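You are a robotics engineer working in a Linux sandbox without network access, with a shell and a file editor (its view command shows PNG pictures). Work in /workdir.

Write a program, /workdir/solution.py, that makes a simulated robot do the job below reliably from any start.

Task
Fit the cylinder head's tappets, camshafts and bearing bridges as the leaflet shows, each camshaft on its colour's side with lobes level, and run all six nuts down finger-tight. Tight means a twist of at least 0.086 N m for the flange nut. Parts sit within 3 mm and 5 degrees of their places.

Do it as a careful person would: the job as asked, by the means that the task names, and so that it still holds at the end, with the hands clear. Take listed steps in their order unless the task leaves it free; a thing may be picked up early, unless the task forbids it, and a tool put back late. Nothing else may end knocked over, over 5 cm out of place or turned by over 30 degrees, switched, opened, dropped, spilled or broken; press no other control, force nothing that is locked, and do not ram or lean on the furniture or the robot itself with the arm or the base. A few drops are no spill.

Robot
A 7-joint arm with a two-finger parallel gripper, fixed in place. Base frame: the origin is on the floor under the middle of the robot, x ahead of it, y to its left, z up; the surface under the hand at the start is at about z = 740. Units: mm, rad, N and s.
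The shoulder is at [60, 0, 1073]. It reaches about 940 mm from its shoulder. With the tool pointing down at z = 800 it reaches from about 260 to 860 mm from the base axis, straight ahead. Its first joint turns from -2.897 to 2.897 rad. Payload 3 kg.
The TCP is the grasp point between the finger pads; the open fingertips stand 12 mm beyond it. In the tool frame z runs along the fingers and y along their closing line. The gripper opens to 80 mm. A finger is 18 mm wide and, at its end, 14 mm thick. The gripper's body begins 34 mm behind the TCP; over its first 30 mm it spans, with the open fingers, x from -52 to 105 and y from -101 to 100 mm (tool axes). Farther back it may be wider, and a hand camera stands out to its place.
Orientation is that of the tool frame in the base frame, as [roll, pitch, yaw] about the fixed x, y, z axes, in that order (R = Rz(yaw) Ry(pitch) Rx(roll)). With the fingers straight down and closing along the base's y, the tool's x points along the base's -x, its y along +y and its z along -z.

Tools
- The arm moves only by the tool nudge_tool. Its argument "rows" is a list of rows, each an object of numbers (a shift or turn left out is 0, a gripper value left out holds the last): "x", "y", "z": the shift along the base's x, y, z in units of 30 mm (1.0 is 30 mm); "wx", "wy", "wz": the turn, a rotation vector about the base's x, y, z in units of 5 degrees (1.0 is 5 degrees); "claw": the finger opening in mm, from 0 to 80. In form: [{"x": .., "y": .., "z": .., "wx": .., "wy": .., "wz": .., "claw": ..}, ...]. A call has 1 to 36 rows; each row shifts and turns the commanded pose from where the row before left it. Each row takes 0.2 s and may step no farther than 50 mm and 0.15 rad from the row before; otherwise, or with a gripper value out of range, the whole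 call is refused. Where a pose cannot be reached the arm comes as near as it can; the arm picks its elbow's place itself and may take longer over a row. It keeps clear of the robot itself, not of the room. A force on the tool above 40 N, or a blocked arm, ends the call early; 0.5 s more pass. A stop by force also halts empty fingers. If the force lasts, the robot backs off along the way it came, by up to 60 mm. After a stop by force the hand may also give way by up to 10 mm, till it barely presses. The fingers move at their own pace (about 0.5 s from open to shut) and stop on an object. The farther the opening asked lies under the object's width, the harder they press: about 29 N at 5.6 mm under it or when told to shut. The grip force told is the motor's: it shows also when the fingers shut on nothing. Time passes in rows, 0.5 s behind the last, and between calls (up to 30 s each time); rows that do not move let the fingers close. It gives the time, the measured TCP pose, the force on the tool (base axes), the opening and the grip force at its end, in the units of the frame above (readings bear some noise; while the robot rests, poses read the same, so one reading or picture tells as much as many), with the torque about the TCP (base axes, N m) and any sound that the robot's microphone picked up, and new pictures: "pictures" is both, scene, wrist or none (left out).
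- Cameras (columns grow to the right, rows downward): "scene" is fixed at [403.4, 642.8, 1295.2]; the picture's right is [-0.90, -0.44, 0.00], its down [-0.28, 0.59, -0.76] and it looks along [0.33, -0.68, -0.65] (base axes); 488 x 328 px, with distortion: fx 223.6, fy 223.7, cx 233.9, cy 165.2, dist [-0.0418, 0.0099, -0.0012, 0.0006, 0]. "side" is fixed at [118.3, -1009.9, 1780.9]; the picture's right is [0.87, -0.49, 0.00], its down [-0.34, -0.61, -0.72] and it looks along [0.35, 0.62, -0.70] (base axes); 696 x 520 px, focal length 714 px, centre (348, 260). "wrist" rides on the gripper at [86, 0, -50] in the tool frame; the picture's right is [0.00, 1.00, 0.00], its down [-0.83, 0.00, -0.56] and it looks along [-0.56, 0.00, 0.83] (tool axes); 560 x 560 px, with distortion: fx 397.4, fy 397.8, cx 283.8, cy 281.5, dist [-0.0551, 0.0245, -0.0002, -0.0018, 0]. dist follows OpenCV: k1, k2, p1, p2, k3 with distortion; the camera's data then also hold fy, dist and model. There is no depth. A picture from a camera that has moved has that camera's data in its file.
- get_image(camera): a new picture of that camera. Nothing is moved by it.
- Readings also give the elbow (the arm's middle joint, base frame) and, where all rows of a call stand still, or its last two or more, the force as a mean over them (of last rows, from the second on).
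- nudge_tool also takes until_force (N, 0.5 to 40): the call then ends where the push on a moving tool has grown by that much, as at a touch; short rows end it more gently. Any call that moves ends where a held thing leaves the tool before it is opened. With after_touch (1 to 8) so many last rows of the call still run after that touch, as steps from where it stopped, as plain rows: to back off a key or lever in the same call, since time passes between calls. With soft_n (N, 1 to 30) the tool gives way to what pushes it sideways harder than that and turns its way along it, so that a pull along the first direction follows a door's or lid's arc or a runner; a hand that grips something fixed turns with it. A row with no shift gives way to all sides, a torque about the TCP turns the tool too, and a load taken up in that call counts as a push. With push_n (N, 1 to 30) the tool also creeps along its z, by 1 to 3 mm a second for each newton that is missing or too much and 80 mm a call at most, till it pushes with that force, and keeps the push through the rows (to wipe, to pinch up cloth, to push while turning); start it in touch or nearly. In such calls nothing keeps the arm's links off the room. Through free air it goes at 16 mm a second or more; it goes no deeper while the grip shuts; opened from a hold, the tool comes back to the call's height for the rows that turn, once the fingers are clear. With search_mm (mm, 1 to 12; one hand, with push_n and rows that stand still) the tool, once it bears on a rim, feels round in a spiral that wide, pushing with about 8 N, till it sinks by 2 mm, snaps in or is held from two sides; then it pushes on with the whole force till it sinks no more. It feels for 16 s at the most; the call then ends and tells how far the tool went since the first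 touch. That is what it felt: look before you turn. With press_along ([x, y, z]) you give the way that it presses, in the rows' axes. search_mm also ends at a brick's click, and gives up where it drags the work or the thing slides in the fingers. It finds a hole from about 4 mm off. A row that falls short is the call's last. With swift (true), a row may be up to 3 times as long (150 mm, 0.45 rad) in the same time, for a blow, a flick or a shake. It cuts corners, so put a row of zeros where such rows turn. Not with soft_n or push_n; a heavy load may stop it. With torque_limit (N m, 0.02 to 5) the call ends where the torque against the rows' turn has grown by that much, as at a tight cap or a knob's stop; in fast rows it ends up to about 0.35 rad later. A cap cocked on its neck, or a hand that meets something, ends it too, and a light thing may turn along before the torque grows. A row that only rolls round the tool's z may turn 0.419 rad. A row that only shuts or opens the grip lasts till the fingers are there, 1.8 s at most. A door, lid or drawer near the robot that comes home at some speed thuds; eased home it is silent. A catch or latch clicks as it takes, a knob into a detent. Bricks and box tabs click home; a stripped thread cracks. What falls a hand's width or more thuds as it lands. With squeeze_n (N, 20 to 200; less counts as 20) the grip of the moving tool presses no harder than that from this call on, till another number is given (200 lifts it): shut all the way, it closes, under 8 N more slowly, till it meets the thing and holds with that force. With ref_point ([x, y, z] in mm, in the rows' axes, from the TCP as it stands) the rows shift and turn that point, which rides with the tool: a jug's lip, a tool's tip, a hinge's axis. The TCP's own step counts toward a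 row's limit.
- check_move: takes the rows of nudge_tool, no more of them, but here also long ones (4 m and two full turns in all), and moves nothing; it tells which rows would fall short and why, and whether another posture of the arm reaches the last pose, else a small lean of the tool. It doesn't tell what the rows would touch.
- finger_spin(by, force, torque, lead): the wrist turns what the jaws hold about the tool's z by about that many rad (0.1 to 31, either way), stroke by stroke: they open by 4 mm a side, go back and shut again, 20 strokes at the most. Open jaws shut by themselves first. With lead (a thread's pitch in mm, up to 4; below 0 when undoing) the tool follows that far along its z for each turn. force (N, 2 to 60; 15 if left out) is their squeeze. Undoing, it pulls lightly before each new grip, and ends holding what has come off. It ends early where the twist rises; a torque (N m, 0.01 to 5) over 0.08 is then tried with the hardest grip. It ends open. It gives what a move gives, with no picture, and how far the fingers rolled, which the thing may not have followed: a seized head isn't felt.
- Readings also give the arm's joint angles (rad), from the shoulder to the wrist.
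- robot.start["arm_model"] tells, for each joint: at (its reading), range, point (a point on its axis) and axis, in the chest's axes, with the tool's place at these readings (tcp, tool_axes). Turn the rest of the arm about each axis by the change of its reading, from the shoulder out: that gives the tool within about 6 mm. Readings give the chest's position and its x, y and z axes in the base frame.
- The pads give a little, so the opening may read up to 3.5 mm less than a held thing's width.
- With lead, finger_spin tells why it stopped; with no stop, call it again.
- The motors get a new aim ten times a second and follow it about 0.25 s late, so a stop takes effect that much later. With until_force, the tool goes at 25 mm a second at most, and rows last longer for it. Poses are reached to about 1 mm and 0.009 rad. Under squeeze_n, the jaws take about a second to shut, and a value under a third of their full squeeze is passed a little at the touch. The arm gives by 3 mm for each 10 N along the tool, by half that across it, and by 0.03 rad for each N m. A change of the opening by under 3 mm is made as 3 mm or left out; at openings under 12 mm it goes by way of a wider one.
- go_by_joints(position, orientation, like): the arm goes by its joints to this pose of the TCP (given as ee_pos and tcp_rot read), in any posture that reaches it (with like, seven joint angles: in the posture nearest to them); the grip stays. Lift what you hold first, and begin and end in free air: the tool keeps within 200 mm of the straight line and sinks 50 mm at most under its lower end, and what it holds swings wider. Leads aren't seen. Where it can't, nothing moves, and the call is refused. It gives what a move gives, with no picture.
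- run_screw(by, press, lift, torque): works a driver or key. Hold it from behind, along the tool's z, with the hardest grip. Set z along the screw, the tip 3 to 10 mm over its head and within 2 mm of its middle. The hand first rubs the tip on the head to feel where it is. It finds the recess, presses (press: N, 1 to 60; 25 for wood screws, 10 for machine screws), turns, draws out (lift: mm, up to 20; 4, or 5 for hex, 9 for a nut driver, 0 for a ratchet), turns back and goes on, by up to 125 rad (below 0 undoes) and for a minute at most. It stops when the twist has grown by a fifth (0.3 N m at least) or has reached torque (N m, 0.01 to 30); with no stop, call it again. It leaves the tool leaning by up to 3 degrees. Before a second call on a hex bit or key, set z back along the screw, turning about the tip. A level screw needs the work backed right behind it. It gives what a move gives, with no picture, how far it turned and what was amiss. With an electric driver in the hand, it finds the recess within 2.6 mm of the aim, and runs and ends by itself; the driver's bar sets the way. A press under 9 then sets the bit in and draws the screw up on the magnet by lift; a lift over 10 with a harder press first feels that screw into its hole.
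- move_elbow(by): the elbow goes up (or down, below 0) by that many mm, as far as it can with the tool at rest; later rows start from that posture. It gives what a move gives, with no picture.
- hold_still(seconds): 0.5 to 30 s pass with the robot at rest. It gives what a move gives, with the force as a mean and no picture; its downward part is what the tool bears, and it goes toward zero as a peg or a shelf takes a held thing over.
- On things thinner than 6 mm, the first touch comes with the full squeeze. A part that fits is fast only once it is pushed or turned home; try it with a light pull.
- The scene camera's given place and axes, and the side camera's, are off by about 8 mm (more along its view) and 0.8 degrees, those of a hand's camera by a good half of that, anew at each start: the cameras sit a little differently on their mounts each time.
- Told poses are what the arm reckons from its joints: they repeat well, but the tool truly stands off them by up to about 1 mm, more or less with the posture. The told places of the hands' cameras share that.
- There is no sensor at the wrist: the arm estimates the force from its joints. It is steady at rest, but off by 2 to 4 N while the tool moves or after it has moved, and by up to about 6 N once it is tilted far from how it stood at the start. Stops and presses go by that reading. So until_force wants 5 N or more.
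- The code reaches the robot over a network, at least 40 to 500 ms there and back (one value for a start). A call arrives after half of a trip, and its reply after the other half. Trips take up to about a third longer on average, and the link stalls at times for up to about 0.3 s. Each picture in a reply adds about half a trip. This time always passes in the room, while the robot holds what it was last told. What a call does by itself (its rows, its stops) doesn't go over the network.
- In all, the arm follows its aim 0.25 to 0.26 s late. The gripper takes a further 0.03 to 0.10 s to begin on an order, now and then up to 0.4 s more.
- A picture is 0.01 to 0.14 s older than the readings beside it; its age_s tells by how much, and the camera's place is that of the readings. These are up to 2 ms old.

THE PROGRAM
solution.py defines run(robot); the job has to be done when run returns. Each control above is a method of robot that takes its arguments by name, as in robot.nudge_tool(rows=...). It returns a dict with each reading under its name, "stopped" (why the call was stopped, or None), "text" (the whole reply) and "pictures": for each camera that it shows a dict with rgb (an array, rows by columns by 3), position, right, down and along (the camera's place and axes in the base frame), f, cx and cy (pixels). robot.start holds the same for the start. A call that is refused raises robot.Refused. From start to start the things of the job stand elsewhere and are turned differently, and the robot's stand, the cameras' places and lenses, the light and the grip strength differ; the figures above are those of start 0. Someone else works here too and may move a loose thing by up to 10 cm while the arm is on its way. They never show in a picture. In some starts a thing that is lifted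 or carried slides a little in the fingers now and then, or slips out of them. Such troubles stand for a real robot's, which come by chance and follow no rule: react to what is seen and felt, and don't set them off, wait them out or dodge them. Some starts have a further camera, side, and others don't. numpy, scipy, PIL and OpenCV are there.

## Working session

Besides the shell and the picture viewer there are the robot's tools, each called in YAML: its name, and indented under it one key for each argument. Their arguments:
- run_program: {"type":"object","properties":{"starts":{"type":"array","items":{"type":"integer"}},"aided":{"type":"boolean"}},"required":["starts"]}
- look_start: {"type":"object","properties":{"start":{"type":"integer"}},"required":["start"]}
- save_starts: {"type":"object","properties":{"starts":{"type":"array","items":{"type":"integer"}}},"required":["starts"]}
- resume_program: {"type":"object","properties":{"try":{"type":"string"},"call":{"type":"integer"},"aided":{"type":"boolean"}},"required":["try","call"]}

Start 0 reads:
time: 0.0
ee_pos: [368.0, 308.6, 1110.3]
tcp_rot: [3.142, 0.0, -3.14]
force: [0.0, 0.0, 0.0]
ft_torque: [0.0, 0.0, 0.0]
gripper_width: 80.0
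gripper_force: 0.0
joint angles: [0.763, -0.367, 0.021, 2.356, 0.009, 1.154, 0.778]
elbow: [32.0, -23.9, 1398.0]
chest position: [0.1, 0.0, 1072.9]
chest axes: [[1.0, 0.0004, 0.0], [-0.0004, 1.0, 0.0], [0.0, 0.0, 1.0]]
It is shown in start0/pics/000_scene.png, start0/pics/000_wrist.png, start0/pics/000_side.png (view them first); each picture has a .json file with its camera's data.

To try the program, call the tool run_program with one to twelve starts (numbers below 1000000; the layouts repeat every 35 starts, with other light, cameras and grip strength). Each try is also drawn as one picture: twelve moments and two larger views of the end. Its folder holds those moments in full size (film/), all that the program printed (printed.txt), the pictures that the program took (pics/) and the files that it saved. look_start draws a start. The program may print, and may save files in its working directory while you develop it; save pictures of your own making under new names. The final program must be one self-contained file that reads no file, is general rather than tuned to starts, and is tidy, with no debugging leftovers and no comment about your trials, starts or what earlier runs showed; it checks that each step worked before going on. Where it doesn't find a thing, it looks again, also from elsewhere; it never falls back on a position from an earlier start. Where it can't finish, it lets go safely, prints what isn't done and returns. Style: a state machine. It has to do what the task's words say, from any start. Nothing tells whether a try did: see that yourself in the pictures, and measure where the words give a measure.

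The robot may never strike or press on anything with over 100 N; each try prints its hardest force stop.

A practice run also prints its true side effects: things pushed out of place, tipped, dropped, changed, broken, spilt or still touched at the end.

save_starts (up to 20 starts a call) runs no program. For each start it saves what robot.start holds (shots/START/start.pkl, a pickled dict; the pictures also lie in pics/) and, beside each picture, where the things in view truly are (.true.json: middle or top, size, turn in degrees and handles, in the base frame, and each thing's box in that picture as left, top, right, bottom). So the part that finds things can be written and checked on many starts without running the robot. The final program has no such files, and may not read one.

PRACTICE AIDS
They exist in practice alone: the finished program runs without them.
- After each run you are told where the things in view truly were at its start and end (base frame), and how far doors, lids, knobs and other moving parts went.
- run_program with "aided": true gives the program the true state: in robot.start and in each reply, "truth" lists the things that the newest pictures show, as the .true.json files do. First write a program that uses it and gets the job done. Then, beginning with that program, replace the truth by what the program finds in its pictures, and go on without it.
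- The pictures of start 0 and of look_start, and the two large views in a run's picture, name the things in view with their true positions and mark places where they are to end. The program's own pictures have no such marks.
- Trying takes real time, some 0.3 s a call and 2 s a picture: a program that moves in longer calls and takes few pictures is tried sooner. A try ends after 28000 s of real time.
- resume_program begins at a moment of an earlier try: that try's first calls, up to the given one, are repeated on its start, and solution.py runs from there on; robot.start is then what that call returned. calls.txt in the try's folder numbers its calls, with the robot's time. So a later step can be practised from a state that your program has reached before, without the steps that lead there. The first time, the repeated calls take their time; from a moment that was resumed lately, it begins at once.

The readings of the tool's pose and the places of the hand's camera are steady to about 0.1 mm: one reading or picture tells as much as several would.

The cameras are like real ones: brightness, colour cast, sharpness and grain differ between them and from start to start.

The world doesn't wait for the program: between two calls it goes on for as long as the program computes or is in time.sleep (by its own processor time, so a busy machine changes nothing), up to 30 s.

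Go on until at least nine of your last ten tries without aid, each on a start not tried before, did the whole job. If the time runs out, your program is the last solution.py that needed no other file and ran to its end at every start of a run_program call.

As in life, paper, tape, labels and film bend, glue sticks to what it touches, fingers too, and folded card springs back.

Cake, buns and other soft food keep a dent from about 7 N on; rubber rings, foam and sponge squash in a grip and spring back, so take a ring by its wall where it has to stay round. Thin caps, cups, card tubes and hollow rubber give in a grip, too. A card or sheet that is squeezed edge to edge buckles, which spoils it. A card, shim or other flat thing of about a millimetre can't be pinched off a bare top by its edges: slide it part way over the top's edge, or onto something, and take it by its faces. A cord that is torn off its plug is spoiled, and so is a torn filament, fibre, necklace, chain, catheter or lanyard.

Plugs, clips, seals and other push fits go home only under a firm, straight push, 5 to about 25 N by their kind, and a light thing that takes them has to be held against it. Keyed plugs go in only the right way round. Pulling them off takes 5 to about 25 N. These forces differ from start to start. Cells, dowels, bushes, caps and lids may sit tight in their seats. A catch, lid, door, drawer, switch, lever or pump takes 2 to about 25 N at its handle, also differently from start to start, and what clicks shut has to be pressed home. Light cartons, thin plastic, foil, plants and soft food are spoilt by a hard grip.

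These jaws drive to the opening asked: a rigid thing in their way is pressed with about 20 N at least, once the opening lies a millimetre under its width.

```bash
cd /workdir; ls -laR . | head -50; cat start0/pics/*.json; nproc; free -g; python3 -c "import numpy, scipy, cv2, PIL; print(numpy.__version__, scipy.__version__, cv2.__version__, PIL.__version__)"; python3 --version
```

```text
.:
total 16
drwxr-xr-x  4 agent agent 4096 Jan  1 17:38 .
drwxr-xr-x 22 root  root  4096 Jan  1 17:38 ..
drwxr-xr-x  2 agent agent 4096 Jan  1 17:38 pics
drwxr-xr-x  3 agent agent 4096 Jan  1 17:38 start0

./pics:
total 8
drwxr-xr-x 2 agent agent 4096 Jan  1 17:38 .
drwxr-xr-x 4 agent agent 4096 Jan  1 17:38 ..

./start0:
total 12
drwxr-xr-x 3 agent agent 4096 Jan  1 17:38 .
drwxr-xr-x 4 agent agent 4096 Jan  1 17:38 ..
drwxr-xr-x 2 agent agent 4096 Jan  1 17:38 pics

./start0/pics:
total 1276
drwxr-xr-x 2 agent agent   4096 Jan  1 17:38 .
drwxr-xr-x 3 agent agent   4096 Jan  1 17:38 ..
-rw-r--r-- 1 agent agent    274 Jan  1  1970 000_scene.json
-rw-r--r-- 1 agent agent 238587 Jan  1  1970 000_scene.png
-rw-r--r-- 1 agent agent    198 Jan  1  1970 000_side.json
-rw-r--r-- 1 agent agent 622588 Jan  1  1970 000_side.png
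-rw-r--r-- 1 agent agent    274 Jan  1  1970 000_wrist.json
-rw-r--r-- 1 agent agent 418710 Jan  1  1970 000_wrist.png
{"position": [403.4, 642.8, 1295.2], "right": [-0.8994, -0.4371, 0.0], "down": [-0.285, 0.5864, -0.7583], "along": [0.3315, -0.682, -0.6519], "f": 223.6, "cx": 233.9, "cy": 165.2, "fy": 223.7, "dist": [-0.0418, 0.0099, -0.0012, 0.0006, 0], "model": "radial", "age_s": 0.046}{"position": [118.3, -1009.9, 1780.9], "right": [0.8734, -0.4869, 0.0], "down": [-0.3402, -0.6102, -0.7155], "along": [0.3484, 0.6249, -0.6986], "f": 714.3, "cx": 348.0, "cy": 260.0, "age_s": 0.036}{"position": [281.4, 308.2, 1160.8], "right": [-0.0016, 1.0, -0.0014], "down": [0.8268, 0.002, 0.5625], "along": [0.5625, -0.0002, -0.8268], "f": 397.4, "cx": 283.8, "cy": 281.5, "fy": 397.8, "dist": [-0.0551, 0.0245, -0.0002, -0.0018, 0], "model": "radial", "age_s": 0.034}2
               total        used        free      shared  buff/cache   available
Mem:               3           0           3           0           0           3
Swap:              0           0           0
2.3.5 1.16.1 4.12.0 12.3.0
Python 3.13.15
```

View /workdir/start0/pics/000_scene.png

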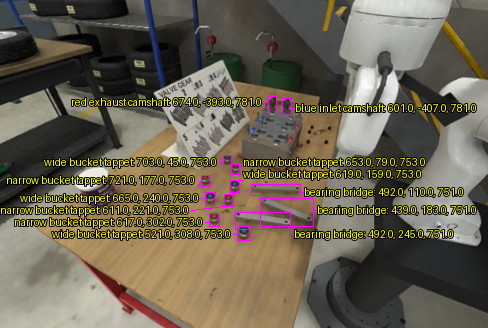

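View /workdir/start0/pics/000_wrist.png

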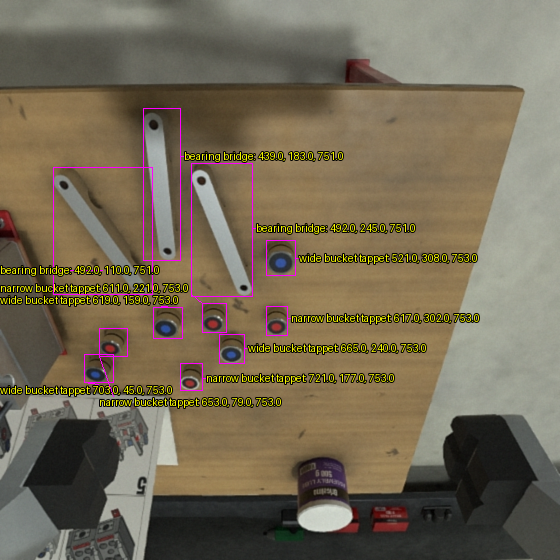

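View /workdir/start0/pics/000_side.png

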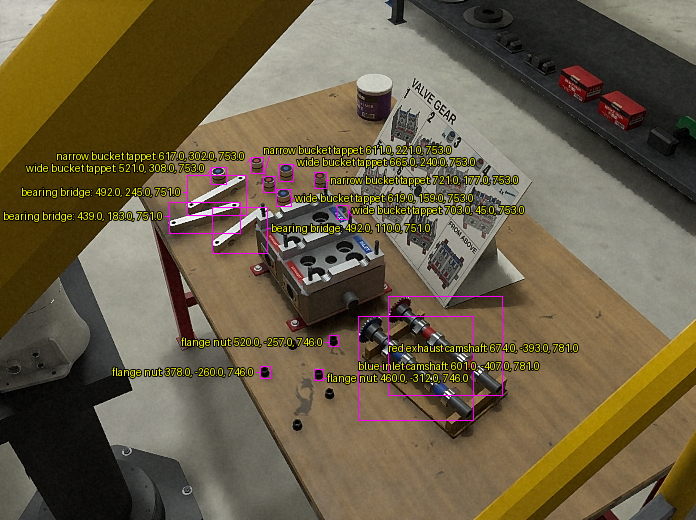

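save_starts:
  starts: [0,1,2,3,4,5,6,7,8,9,10,11,12,13,14,15,16,17,18,19]

```text
shots/0: start.pkl, pics/000_scene.true.json, pics/000_wrist.true.json, pics/000_side.true.json
shots/1: start.pkl, pics/000_scene.true.json, pics/000_wrist.true.json, pics/000_side.true.json
shots/2: start.pkl, pics/000_scene.true.json, pics/000_wrist.true.json, pics/000_side.true.json
shots/3: start.pkl, pics/000_scene.true.json, pics/000_wrist.true.json, pics/000_side.true.json
shots/4: start.pkl, pics/000_scene.true.json, pics/000_wrist.true.json, pics/000_side.true.json
shots/5: start.pkl, pics/000_scene.true.json, pics/000_wrist.true.json, pics/000_side.true.json
shots/6: start.pkl, pics/000_scene.true.json, pics/000_wrist.true.json, pics/000_side.true.json
shots/7: start.pkl, pics/000_scene.true.json, pics/000_wrist.true.json, pics/000_side.true.json
shots/8: start.pkl, pics/000_scene.true.json, pics/000_wrist.true.json, pics/000_side.true.json
shots/9: start.pkl, pics/000_scene.true.json, pics/000_wrist.true.json, pics/000_side.true.json
shots/10: start.pkl, pics/000_scene.true.json, pics/000_wrist.true.json, pics/000_side.true.json
shots/11: start.pkl, pics/000_scene.true.json, pics/000_wrist.true.json, pics/000_side.true.json
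shots/12: start.pkl, pics/000_scene.true.json, pics/000_wrist.true.json, pics/000_side.true.json
shots/13: start.pkl, pics/000_scene.true.json, pics/000_wrist.true.json, pics/000_side.true.json
shots/14: start.pkl, pics/000_scene.true.json, pics/000_wrist.true.json, pics/000_side.true.json
shots/15: start.pkl, pics/000_scene.true.json, pics/000_wrist.true.json, pics/000_side.true.json
shots/16: start.pkl, pics/000_scene.true.json, pics/000_wrist.true.json, pics/000_side.true.json
shots/17: start.pkl, pics/000_scene.true.json, pics/000_wrist.true.json, pics/000_side.true.json
shots/18: start.pkl, pics/000_scene.true.json, pics/000_wrist.true.json, pics/000_side.true.json
shots/19: start.pkl, pics/000_scene.true.json, pics/000_wrist.true.json, pics/000_side.true.json
```

save_starts:
  starts: [20,21,22,23,24,25,26,27,28,29,30,31,32,33,34]

```text
shots/20: start.pkl, pics/000_scene.true.json, pics/000_wrist.true.json, pics/000_side.true.json
shots/21: start.pkl, pics/000_scene.true.json, pics/000_wrist.true.json, pics/000_side.true.json
shots/22: start.pkl, pics/000_scene.true.json, pics/000_wrist.true.json, pics/000_side.true.json
shots/23: start.pkl, pics/000_scene.true.json, pics/000_wrist.true.json, pics/000_side.true.json
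shots/24: start.pkl, pics/000_scene.true.json, pics/000_wrist.true.json, pics/000_side.true.json
shots/25: start.pkl, pics/000_scene.true.json, pics/000_wrist.true.json, pics/000_side.true.json
shots/26: start.pkl, pics/000_scene.true.json, pics/000_wrist.true.json, pics/000_side.true.json
shots/27: start.pkl, pics/000_scene.true.json, pics/000_wrist.true.json, pics/000_side.true.json
shots/28: start.pkl, pics/000_scene.true.json, pics/000_wrist.true.json, pics/000_side.true.json
shots/29: start.pkl, pics/000_scene.true.json, pics/000_wrist.true.json, pics/000_side.true.json
shots/30: start.pkl, pics/000_scene.true.json, pics/000_wrist.true.json, pics/000_side.true.json
shots/31: start.pkl, pics/000_scene.true.json, pics/000_wrist.true.json, pics/000_side.true.json
shots/32: start.pkl, pics/000_scene.true.json, pics/000_wrist.true.json, pics/000_side.true.json
shots/33: start.pkl, pics/000_scene.true.json, pics/000_wrist.true.json, pics/000_side.true.json
shots/34: start.pkl, pics/000_scene.true.json, pics/000_wrist.true.json, pics/000_side.true.json
```

```bash
cd /workdir; ls -R shots/0; cat shots/0/pics/000_side.true.json; echo; python3 -c "
import pickle
s=pickle.load(open('shots/0/start.pkl','rb'))
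for k,v in s.items():
    if k=='pictures':
        for c,p in v.items(): print(c,{a:(b.shape if a=='rgb' else b) for a,b in p.items()})
    else: print(k,repr(v))
"
```

```text
shots/0:
pics
start.pkl

shots/0/pics:
000_scene.json
000_scene.png
000_scene.true.json
000_side.json
000_side.png
000_side.true.json
000_wrist.json
000_wrist.png
000_wrist.true.json
{"time_s": 0.0, "things": [{"name": "blue inlet camshaft", "centre": [601.0, -407.0, 781.0], "size": [249.0, 57.0, 57.0], "yaw": -78.0, "tilt": 0, "foot_top_z": [753.0, 810.0], "box": [358, 316, 473, 420]}, {"name": "wide bucket tappet", "centre": [521.0, 308.0, 753.0], "size": [32.0, 32.0, 26.0], "yaw": -87.0, "tilt": 0, "foot_top_z": [740.0, 766.0], "box": [211, 167, 226, 184]}, {"name": "wide bucket tappet", "centre": [619.0, 159.0, 753.0], "size": [32.0, 32.0, 26.0], "yaw": -91.0, "tilt": 0, "foot_top_z": [740.0, 766.0], "box": [276, 189, 291, 206]}, {"name": "wide bucket tappet", "centre": [665.0, 240.0, 753.0], "size": [32.0, 32.0, 26.0], "yaw": -89.0, "tilt": 0, "foot_top_z": [740.0, 766.0], "box": [279, 164, 293, 181]}, {"name": "wide bucket tappet", "centre": [703.0, 45.0, 753.0], "size": [32.0, 32.0, 26.0], "yaw": -86.0, "tilt": 0, "foot_top_z": [740.0, 766.0], "box": [337, 205, 348, 219]}, {"name": "red exhaust camshaft", "centre": [674.0, -393.0, 781.0], "size": [249.0, 57.0, 57.0], "yaw": -78.0, "tilt": 1, "foot_top_z": [753.0, 810.0], "box": [388, 296, 502, 395]}, {"name": "narrow bucket tappet", "centre": [611.0, 221.0, 753.0], "size": [28.0, 28.0, 26.0], "yaw": -95.0, "tilt": 0, "foot_top_z": [740.0, 766.0], "box": [263, 176, 275, 192]}, {"name": "narrow bucket tappet", "centre": [653.0, 79.0, 753.0], "size": [28.0, 28.0, 26.0], "yaw": -75.0, "tilt": 0, "foot_top_z": [740.0, 766.0]}, {"name": "narrow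 bucket tappet", "centre": [617.0, 302.0, 753.0], "size": [28.0, 28.0, 26.0], "yaw": -92.0, "tilt": 0, "foot_top_z": [740.0, 766.0], "box": [251, 157, 263, 173]}, {"name": "narrow bucket tappet", "centre": [721.0, 177.0, 753.0], "size": [28.0, 28.0, 26.0], "yaw": -94.0, "tilt": 0, "foot_top_z": [740.0, 766.0], "box": [314, 172, 326, 188]}, {"name": "bearing bridge", "centre": [492.0, 245.0, 751.0], "size": [18.0, 160.0, 22.0], "yaw": -75.0, "tilt": 0, "foot_top_z": [740.0, 762.0], "box": [187, 175, 246, 215]}, {"name": "bearing bridge", "centre": [439.0, 183.0, 751.0], "size": [18.0, 160.0, 22.0], "yaw": -94.0, "tilt": 0, "foot_top_z": [740.0, 762.0], "box": [169, 202, 240, 233]}, {"name": "bearing bridge", "centre": [492.0, 110.0, 751.0], "size": [18.0, 160.0, 22.0], "yaw": -68.0, "tilt": 0, "foot_top_z": [740.0, 762.0], "box": [212, 207, 267, 253]}, {"name": "flange nut", "centre": [378.0, -260.0, 746.0], "size": [17.0, 17.0, 12.0], "yaw": -85.0, "tilt": 0, "foot_top_z": [740.0, 752.0], "box": [260, 366, 270, 378]}, {"name": "flange nut", "centre": [520.0, -257.0, 746.0], "size": [17.0, 17.0, 12.0], "yaw": -87.0, "tilt": 0, "foot_top_z": [740.0, 752.0], "box": [329, 335, 338, 346]}, {"name": "flange nut", "centre": [460.0, -312.0, 746.0], "size": [17.0, 17.0, 12.0], "yaw": -55.0, "tilt": 0, "foot_top_z": [740.0, 752.0], "box": [314, 369, 323, 380]}]}
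stopped None
text 'time: 0.0\nee_pos: [368.0, 308.6, 1110.3]\ntcp_rot: [3.142, 0.0, -3.14]\nforce: [0.0, 0.0, 0.0]\nft_torque: [0.0, 0.0, 0.0]\ngripper_width: 80.0\ngripper_force: 0.0\njoint angles: [0.763, -0.367, 0.021, 2.356, 0.009, 1.154, 0.778]\nelbow: [32.0, -23.9, 1398.0]\nchest position: [0.1, 0.0, 1072.9]\nchest axes: [[1.0, 0.0004, 0.0], [-0.0004, 1.0, 0.0], [0.0, 0.0, 1.0]]'
time 0.0
ee_pos [368.0, 308.6, 1110.3]
tcp_rot [3.142, 0.0, -3.14]
force [0.0, 0.0, 0.0]
ft_torque [0.0, 0.0, 0.0]
gripper_width 80.0
gripper_force 0.0
joint angles [0.763, -0.367, 0.021, 2.356, 0.009, 1.154, 0.778]
elbow [32.0, -23.9, 1398.0]
chest position [0.1, 0.0, 1072.9]
chest axes [[1.0, 0.0004, 0.0], [-0.0004, 1.0, 0.0], [0.0, 0.0, 1.0]]
scene {'position': array([ 403.4,  642.8, 1295.2]), 'right': array([-0.8994, -0.4371,  0.    ]), 'down': array([-0.285 ,  0.5864, -0.7583]), 'along': array([ 0.3315, -0.682 , -0.6519]), 'f': 223.6, 'cx': 233.9, 'cy': 165.2, 'fy': 223.7, 'dist': array([-0.0418,  0.0099, -0.0012,  0.0006,  0.    ]), 'model': 'radial', 'age_s': 0.046, 'rgb': (328, 488, 3)}
wrist {'position': array([ 281.4,  308.2, 1160.8]), 'right': array([-0.0016,  1.    , -0.0014]), 'down': array([0.8268, 0.002 , 0.5625]), 'along': array([ 5.625e-01, -2.000e-04, -8.268e-01]), 'f': 397.4, 'cx': 283.8, 'cy': 281.5, 'fy': 397.8, 'dist': array([-0.0551,  0.0245, -0.0002, -0.0018,  0.    ]), 'model': 'radial', 'age_s': 0.034, 'rgb': (560, 560, 3)}
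side {'position': array([  118.3, -1009.9,  1780.9]), 'right': array([ 0.8734, -0.4869,  0.    ]), 'down': array([-0.3402, -0.6102, -0.7155]), 'along': array([ 0.3484,  0.6249, -0.6986]), 'f': 714.3, 'cx': 348.0, 'cy': 260.0, 'age_s': 0.036, 'rgb': (520, 696, 3)}
arm_model {'at': [0.76219, -0.36739, 0.02147, 2.35567, 0.00855, 1.15314, 0.77824], 'range': [[-2.86234, 2.86234], [-1.72788, 1.72788], [-2.86234, 2.86234], [0.10472, 3.03687], [-2.86234, 2.86234], [-0.57596, 3.12414], [-3.64774, 2.07694]], 'point': [[60.0, 0.0, 0.0], [60.0, 0.0, 0.0], [-22.1, -78.4, 294.9], [32.4, -23.9, 324.5], [305.5, 246.6, 244.2], [305.5, 246.6, 244.2], [368.1, 308.4, 137.2]], 'axis': [[0.0, 0.0, 1.0], [-0.6905, 0.7233, 0.0], [-0.2597, -0.248, 0.9333], [-0.7048, 0.7093, -0.0077], [0.6506, 0.6421, -0.4056], [-0.7024, 0.7118, 0.0001], [-0.0001, 0.0, -1.0]], 'slides': [False, False, False, False, False, False, False], 'tcp': [368.1, 308.4, 37.2], 'tool_axes': [[-1.0, -0.0006, 0.0001], [-0.0006, 1.0, 0.0], [-0.0001, 0.0, -1.0]]}
```

```bash
cd /workdir; python3 -c "
import pickle,json,glob
for i in range(35):
    s=pickle.load(open(f'shots/{i}/start.pkl','rb'))
    th={}
    for f in glob.glob(f'shots/{i}/pics/*.true.json'):
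        for t in json.load(open(f))['things']:
            th[(t['name'],tuple(t['centre']))]=t
    print(i,s['ee_pos'],s['tcp_rot'],list(s['pictures']),{c:p['rgb'].shape[:2] for c,p in s['pictures'].items()}, round(s['pictures']['wrist']['f']))
    names={}
    for (n,c),t in th.items(): names.setdefault(n,[]).append((c,t['yaw'],t['size']))
    for n,v in sorted(names.items()): print('    ',n,v[0][2],[(int(c[0]),int(c[1]),int(c[2]),int(y)) for c,y,_ in v])
" > all.txt; head -120 all.txt
```

```text
0 [368.0, 308.6, 1110.3] [3.142, 0.0, -3.14] ['scene', 'wrist', 'side'] {'scene': (328, 488), 'wrist': (560, 560), 'side': (520, 696)} 397
     bearing bridge [18.0, 160.0, 22.0] [(492, 245, 751, -75), (439, 183, 751, -94), (492, 110, 751, -68)]
     blue inlet camshaft [249.0, 57.0, 57.0] [(601, -407, 781, -78)]
     flange nut [17.0, 17.0, 12.0] [(378, -260, 746, -85), (520, -257, 746, -87), (460, -312, 746, -55)]
     narrow bucket tappet [28.0, 28.0, 26.0] [(611, 221, 753, -95), (653, 79, 753, -75), (617, 302, 753, -92), (721, 177, 753, -94)]
     red exhaust camshaft [249.0, 57.0, 57.0] [(674, -393, 781, -78)]
     wide bucket tappet [32.0, 32.0, 26.0] [(521, 308, 753, -87), (619, 159, 753, -91), (665, 240, 753, -89), (703, 45, 753, -86)]
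1 [77.4, 412.5, 1121.2] [3.14, -0.002, 3.14] ['scene', 'wrist', 'side'] {'scene': (328, 488), 'wrist': (560, 560), 'side': (520, 696)} 397
     bearing bridge [18.0, 160.0, 22.0] [(155, 546, 751, -36), (178, 487, 751, -46), (268, 354, 751, -36)]
     blue inlet camshaft [249.0, 57.0, 57.0] [(690, 190, 781, -35)]
     flange nut [17.0, 17.0, 12.0] [(436, 135, 746, -80), (544, -11, 746, -36), (662, -19, 746, -61)]
     narrow bucket tappet [28.0, 28.0, 26.0] [(288, 500, 753, -61), (529, 511, 753, -61), (299, 634, 753, -23), (371, 466, 753, -79)]
     red exhaust camshaft [249.0, 57.0, 57.0] [(733, 250, 781, -35)]
     wide bucket tappet [32.0, 32.0, 26.0] [(185, 680, 753, -25), (243, 468, 753, -37), (322, 543, 753, -77), (447, 583, 753, -47)]
2 [551.4, 77.2, 1139.2] [3.141, -0.002, -3.14] ['scene', 'wrist', 'side'] {'scene': (328, 488), 'wrist': (560, 560), 'side': (520, 696)} 397
     bearing bridge [18.0, 160.0, 22.0] [(151, 503, 751, -55), (193, 472, 751, -42), (251, 388, 751, -22)]
     blue inlet camshaft [249.0, 57.0, 57.0] [(691, 172, 781, -21)]
     flange nut [17.0, 17.0, 12.0] [(545, 151, 746, -74), (572, 44, 746, -37), (635, -21, 746, -73)]
     narrow bucket tappet [28.0, 28.0, 26.0] [(282, 602, 753, -46), (471, 526, 753, -48), (224, 699, 753, -26), (447, 603, 753, -25)]
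     red exhaust camshaft [249.0, 57.0, 57.0] [(718, 241, 781, -21)]
     wide bucket tappet [32.0, 32.0, 26.0] [(213, 623, 753, -62), (301, 531, 753, -69), (345, 677, 753, -28), (514, 561, 753, -57)]
3 [342.2, 310.1, 1109.7] [3.14, 0.002, 3.141] ['scene', 'wrist', 'side'] {'scene': (328, 488), 'wrist': (560, 560), 'side': (520, 696)} 397
     bearing bridge [18.0, 160.0, 22.0] [(82, 625, 751, -71), (199, 444, 751, -40), (179, 526, 751, -55)]
     blue inlet camshaft [249.0, 57.0, 57.0] [(681, 208, 781, -30)]
     flange nut [17.0, 17.0, 12.0] [(471, 213, 746, -28), (414, 181, 746, -71), (470, 160, 746, -79)]
     narrow bucket tappet [28.0, 28.0, 26.0] [(222, 665, 753, -55), (332, 611, 753, -71), (331, 748, 753, -18), (396, 627, 753, -10)]
     red exhaust camshaft [249.0, 57.0, 57.0] [(718, 272, 781, -30)]
     wide bucket tappet [32.0, 32.0, 26.0] [(157, 722, 753, -44), (172, 602, 753, -57), (367, 685, 753, -18), (460, 594, 753, -14)]
4 [302.5, 412.0, 1093.0] [3.141, -0.002, -3.14] ['scene', 'wrist', 'side'] {'scene': (328, 488), 'wrist': (560, 560), 'side': (520, 696)} 397
     bearing bridge [18.0, 160.0, 22.0] [(110, 451, 751, -21), (166, 389, 751, -35), (258, 324, 751, -72)]
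     blue inlet camshaft [249.0, 57.0, 57.0] [(689, 107, 781, -44)]
     flange nut [17.0, 17.0, 12.0] [(551, 103, 746, -28), (610, 95, 746, -36), (591, -37, 746, -78)]
     narrow bucket tappet [28.0, 28.0, 26.0] [(204, 532, 753, -79), (397, 418, 753, -47), (385, 613, 753, -7), (248, 501, 753, -22)]
     red exhaust camshaft [249.0, 57.0, 57.0] [(741, 160, 781, -44)]
     wide bucket tappet [32.0, 32.0, 26.0] [(303, 663, 753, -24), (309, 467, 753, -23), (497, 587, 753, -43), (427, 480, 753, -59)]
5 [306.8, 468.3, 1113.2] [-3.141, 0.0, -3.141] ['scene', 'wrist', 'side'] {'scene': (328, 488), 'wrist': (560, 560), 'side': (520, 696)} 397
     bearing bridge [18.0, 160.0, 22.0] [(134, 541, 751, -41), (186, 490, 751, -33), (282, 424, 751, -70)]
     blue inlet camshaft [249.0, 57.0, 57.0] [(706, 178, 781, -52)]
     flange nut [17.0, 17.0, 12.0] [(491, 170, 746, -65), (557, 168, 746, -11), (563, 92, 746, -8)]
     narrow bucket tappet [28.0, 28.0, 26.0] [(294, 629, 753, -16), (444, 497, 753, -49), (216, 708, 753, -76), (285, 550, 753, -51)]
     red exhaust camshaft [249.0, 57.0, 57.0] [(764, 224, 781, -52)]
     wide bucket tappet [32.0, 32.0, 26.0] [(160, 641, 753, -16), (478, 557, 753, -24), (414, 631, 753, -70), (396, 548, 753, -67)]
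6 [137.3, 399.3, 1097.9] [-3.141, 0.0, 3.141] ['scene', 'wrist', 'side'] {'scene': (328, 488), 'wrist': (560, 560), 'side': (520, 696)} 397
     bearing bridge [18.0, 160.0, 22.0] [(273, 418, 751, -64), (348, 395, 751, -50), (429, 309, 751, -25)]
     blue inlet camshaft [249.0, 57.0, 57.0] [(824, 109, 781, -58)]
     flange nut [17.0, 17.0, 12.0] [(653, 24, 746, -84), (685, -41, 746, -45), (806, -88, 746, -24)]
     narrow bucket tappet [28.0, 28.0, 26.0] [(533, 483, 753, -60), (528, 395, 753, -42), (396, 587, 753, -47), (497, 437, 753, -23)]
     red exhaust camshaft [249.0, 57.0, 57.0] [(887, 147, 781, -58)]
     wide bucket tappet [32.0, 32.0, 26.0] [(349, 518, 753, -48), (454, 499, 753, -70), (474, 637, 753, -26), (587, 450, 753, -62)]
7 [403.1, 78.2, 1089.2] [3.142, -0.002, -3.141] ['scene', 'wrist', 'side'] {'scene': (328, 488), 'wrist': (560, 560), 'side': (520, 696)} 397
     bearing bridge [18.0, 160.0, 22.0] [(109, 522, 751, -45), (185, 485, 751, -49), (252, 378, 751, -67)]
     blue inlet camshaft [249.0, 57.0, 57.0] [(761, 167, 781, -51)]
     flange nut [17.0, 17.0, 12.0] [(646, 156, 746, -49), (598, 213, 746, -38), (574, -11, 746, -49)]
     narrow bucket tappet [28.0, 28.0, 26.0] [(289, 616, 753, -25), (375, 453, 753, -65), (240, 699, 753, -48), (253, 580, 753, -49)]
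     red exhaust camshaft [249.0, 57.0, 57.0] [(818, 214, 781, -51)]
     wide bucket tappet [32.0, 32.0, 26.0] [(190, 663, 753, -51), (305, 543, 753, -39), (347, 699, 753, -68), (412, 530, 753, -13)]
8 [391.1, 123.2, 1114.1] [3.141, 0.0, 3.141] ['scene', 'wrist', 'side'] {'scene': (328, 488), 'wrist': (560, 560), 'side': (520, 696)} 397
     bearing bridge [18.0, 160.0, 22.0] [(119, 512, 751, -70), (208, 492, 751, -49), (295, 381, 751, -41)]
     blue inlet camshaft [249.0, 57.0, 57.0] [(677, 126, 781, -44)]
     flange nut [17.0, 17.0, 12.0] [(521, 189, 746, -46), (457, 76, 746, -35), (506, 30, 746, -28)]
     narrow bucket tappet [28.0, 28.0, 26.0] [(337, 551, 753, -68), (302, 488, 753, -24), (224, 622, 753, -56), (285, 600, 753, -45)]
     red exhaust camshaft [249.0, 57.0, 57.0] [(729, 179, 781, -44)]
     wide bucket tappet [32.0, 32.0, 26.0] [(171, 658, 753, -8), (409, 481, 753, -31), (344, 705, 753, -6), (443, 561, 753, -16)]
9 [346.8, 392.9, 1070.6] [3.142, 0.0, 3.142] ['scene', 'wrist', 'side'] {'scene': (328, 488), 'wrist': (560, 560), 'side': (520, 696)} 397
     bearing bridge [18.0, 160.0, 22.0] [(71, 521, 751, -67), (140, 453, 751, -43), (185, 400, 751, -24)]
     blue inlet camshaft [249.0, 57.0, 57.0] [(680, 135, 781, -36)]
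     flange nut [17.0, 17.0, 12.0] [(335, 130, 746, -8), (386, 90, 746, -41), (521, -18, 746, -71)]
     narrow bucket tappet [28.0, 28.0, 26.0] [(205, 611, 753, -54), (308, 439, 753, -55), (173, 698, 753, -38), (183, 561, 753, -46)]
     red exhaust camshaft [249.0, 57.0, 57.0] [(724, 194, 781, -36)]
     wide bucket tappet [32.0, 32.0, 26.0] [(233, 742, 753, -70), (263, 551, 753, -30), (256, 662, 753, -62), (363, 513, 753, -52)]
10 [365.2, 164.3, 1136.3] [3.14, 0.0, 3.133] ['scene', 'wrist', 'side'] {'scene': (328, 488), 'wrist': (560, 560), 'side': (520, 696)} 397
     bearing bridge [18.0, 160.0, 22.0] [(299, 514, 751, -44), (323, 447, 751, -46), (442, 378, 751, -58)]
     blue inlet camshaft [249.0, 57.0, 57.0] [(797, 132, 781, -45)]
     flange nut [17.0, 17.0, 12.0] [(664, 46, 746, -14), (714, -20, 746, -47), (803, -45, 746, -61)]
     narrow bucket tappet [28.0, 28.0, 26.0] [(443, 632, 753, -35), (524, 476, 753, -54), (376, 621, 753, -66), (552, 520, 753, -76)]
     red exhaust camshaft [249.0, 57.0, 57.0] [(850, 184, 781, -45)]
     wide bucket tappet [32.0, 32.0, 26.0] [(491, 686, 753, -47), (441, 495, 753, -44), (543, 725, 753, -37), (585, 592, 753, -56)]
11 [367.1, -124.8, 1110.5] [3.142, 0.0, 3.142] ['scene', 'wrist', 'side'] {'scene': (328, 488), 'wrist': (560, 560), 'side': (520, 696)} 397
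     bearing bridge [18.0, 160.0, 22.0] [(411, 300, 751, -79), (433, 223, 751, -94), (401, 118, 751, -97)]
     blue inlet camshaft [249.0, 57.0, 57.0] [(572, -392, 781, -64)]
     flange nut [17.0, 17.0, 12.0] [(391, -242, 746, -86), (413, -356, 746, -95), (321, -385, 746, -68)]
     narrow bucket tappet [28.0, 28.0, 26.0] [(604, 300, 753, -106), (437, 173, 753, -118), (504, 394, 753, -101), (652, 173, 753, -105)]
     red exhaust camshaft [249.0, 57.0, 57.0] [(639, -359, 781, -64)]
     wide bucket tappet [32.0, 32.0, 26.0] [(532, 336, 753, -58), (560, 210, 753, -84), (688, 246, 753, -110), (650, 80, 753, -118)]
12 [359.4, 324.8, 1108.3] [3.142, 0.0, -3.141] ['scene', 'wrist', 'side'] {'scene': (328, 488), 'wrist': (560, 560), 'side': (520, 696)} 397
     bearing bridge [18.0, 160.0, 22.0] [(233, 473, 751, -9), (273, 389, 751, -39), (374, 298, 751, -40)]
     blue inlet camshaft [249.0, 57.0, 57.0] [(820, 90, 781, -58)]
     flange nut [17.0, 17.0, 12.0] [(527, 24, 746, -29), (621, -7, 746, -26), (616, -88, 746, -59)]
     narrow bucket tappet [28.0, 28.0, 26.0] [(467, 470, 753, -14), (514, 498, 753, -20), (367, 686, 753, -20), (462, 547, 753, -47)]
     red exhaust camshaft [249.0, 57.0, 57.0] [(882, 129, 781, -58)]
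     wide bucket tappet [32.0, 32.0, 26.0] [(265, 596, 753, -32), (375, 417, 753, -45), (386, 570, 753, -79), (591, 479, 753, -25)]
13 [548.3, -108.1, 1148.9] [3.142, 0.0, 3.142] ['scene', 'wrist', 'side'] {'scene': (328, 488), 'wrist': (560, 560), 'side': (520, 696)} 397
     bearing bridge [18.0, 160.0, 22.0] [(462, 289, 751, -92), (437, 66, 751, -94), (493, 128, 751, -101)]
     blue inlet camshaft [249.0, 57.0, 57.0] [(634, -415, 781, -76)]
     flange nut [17.0, 17.0, 12.0] [(537, -249, 746, -71), (435, -289, 746, -68), (543, -354, 746, -66)]
     narrow bucket tappet [28.0, 28.0, 26.0] [(599, 253, 753, -66), (593, 49, 753, -115), (644, 354, 753, -88), (611, 105, 753, -83)]
     red exhaust camshaft [249.0, 57.0, 57.0] [(705, -397, 781, -76)]
     wide bucket tappet [32.0, 32.0, 26.0] [(498, 226, 753, -74), (552, 190, 753, -89), (739, 252, 753, -63), (757, -3, 753, -90)]
14 [473.3, 105.9, 1048.3] [-3.142, 0.0, 3.141] ['scene', 'wrist', 'side'] {'scene': (328, 488), 'wrist': (560, 560), 'side': (520, 696)} 397
     bearing bridge [18.0, 160.0, 22.0] [(155, 536, 751, -16), (288, 371, 751, -22), (216, 417, 751, -37)]
     blue inlet camshaft [249.0, 57.0, 57.0] [(733, 143, 781, -50)]
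     flange nut [17.0, 17.0, 12.0] [(518, 186, 746, -34), (532, 131, 746, -60), (628, -34, 746, -63)]
     narrow bucket tappet [28.0, 28.0, 26.0] [(303, 607, 753, -50), (519, 510, 753, -78), (180, 680, 753, -50), (284, 538, 753, -37)]
     red exhaust camshaft [249.0, 57.0, 57.0] [(790, 190, 781, -50)]
     wide bucket tappet [32.0, 32.0, 26.0] [(220, 637, 753, -36), (412, 483, 753, -50), (442, 621, 753, -35), (504, 594, 753, -57)]
15 [398.5, 89.9, 1151.8] [-3.142, 0.0, 3.141] ['scene', 'wrist', 'side'] {'scene': (328, 488), 'wrist': (560, 560), 'side': (520, 696)} 397
     bearing bridge [18.0, 160.0, 22.0] [(54, 567, 751, -66), (104, 528, 751, -46), (166, 475, 751, -23)]
     blue inlet camshaft [249.0, 57.0, 57.0] [(650, 217, 781, -20)]
     flange nut [17.0, 17.0, 12.0] [(401, 181, 746, -14), (473, 116, 746, -50), (514, 24, 746, -38)]
     narrow bucket tappet [28.0, 28.0, 26.0] [(214, 583, 753, -56), (440, 597, 753, -55), (249, 830, 753, -69), (347, 608, 753, -25)]
     red exhaust camshaft [249.0, 57.0, 57.0] [(675, 286, 781, -20)]
     wide bucket tappet [32.0, 32.0, 26.0] [(117, 694, 753, -24), (254, 620, 753, -36), (369, 667, 753, -50), (321, 529, 753, -34)]
16 [406.6, 247.2, 1156.7] [3.141, 0.0, 3.142] ['scene', 'wrist', 'side'] {'scene': (328, 488), 'wrist': (560, 560), 'side': (520, 696)} 397
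     bearing bridge [18.0, 160.0, 22.0] [(128, 526, 751, -42), (198, 485, 751, -47), (225, 414, 751, -57)]
     blue inlet camshaft [249.0, 57.0, 57.0] [(753, 136, 781, -36)]
     flange nut [17.0, 17.0, 12.0] [(552, 173, 746, -67), (618, 35, 746, -18), (613, -23, 746, -21)]
     narrow bucket tappet [28.0, 28.0, 26.0] [(289, 514, 753, -41), (415, 528, 753, -19), (257, 624, 753, -74), (349, 438, 753, -28)]
     red exhaust camshaft [249.0, 57.0, 57.0] [(797, 196, 781, -36)]
     wide bucket tappet [32.0, 32.0, 26.0] [(181, 675, 753, -26), (443, 602, 753, -29), (367, 701, 753, -35), (503, 517, 753, -49)]
17 [510.6, -37.9, 1056.6] [3.141, 0.0, 3.141] ['scene', 'wrist', 'side'] {'scene': (328, 488), 'wrist': (560, 560), 'side': (520, 696)} 397
```

```bash
cd /workdir; python3 -c "
import cv2,numpy as np,glob
for cam,sz,nc in (('scene',(488,328),4),('wrist',(380,380),5),('side',(464,346),4)):
    ims=[]
    for i in range(20):
        im=cv2.imread(f'shots/{i}/pics/000_{cam}.png')
        if im is None: im=np.zeros((10,10,3),np.uint8)
        im=cv2.resize(im,sz,interpolation=cv2.INTER_AREA); cv2.putText(im,str(i),(5,20),0,0.7,(0,255,255),2); ims.append(im)
    cv2.imwrite(f'pics/m_{cam}.png',np.vstack([np.hstack(ims[r*nc:(r+1)*nc]) for r in range(20//nc)]))
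"
```

```text
(no output)
```

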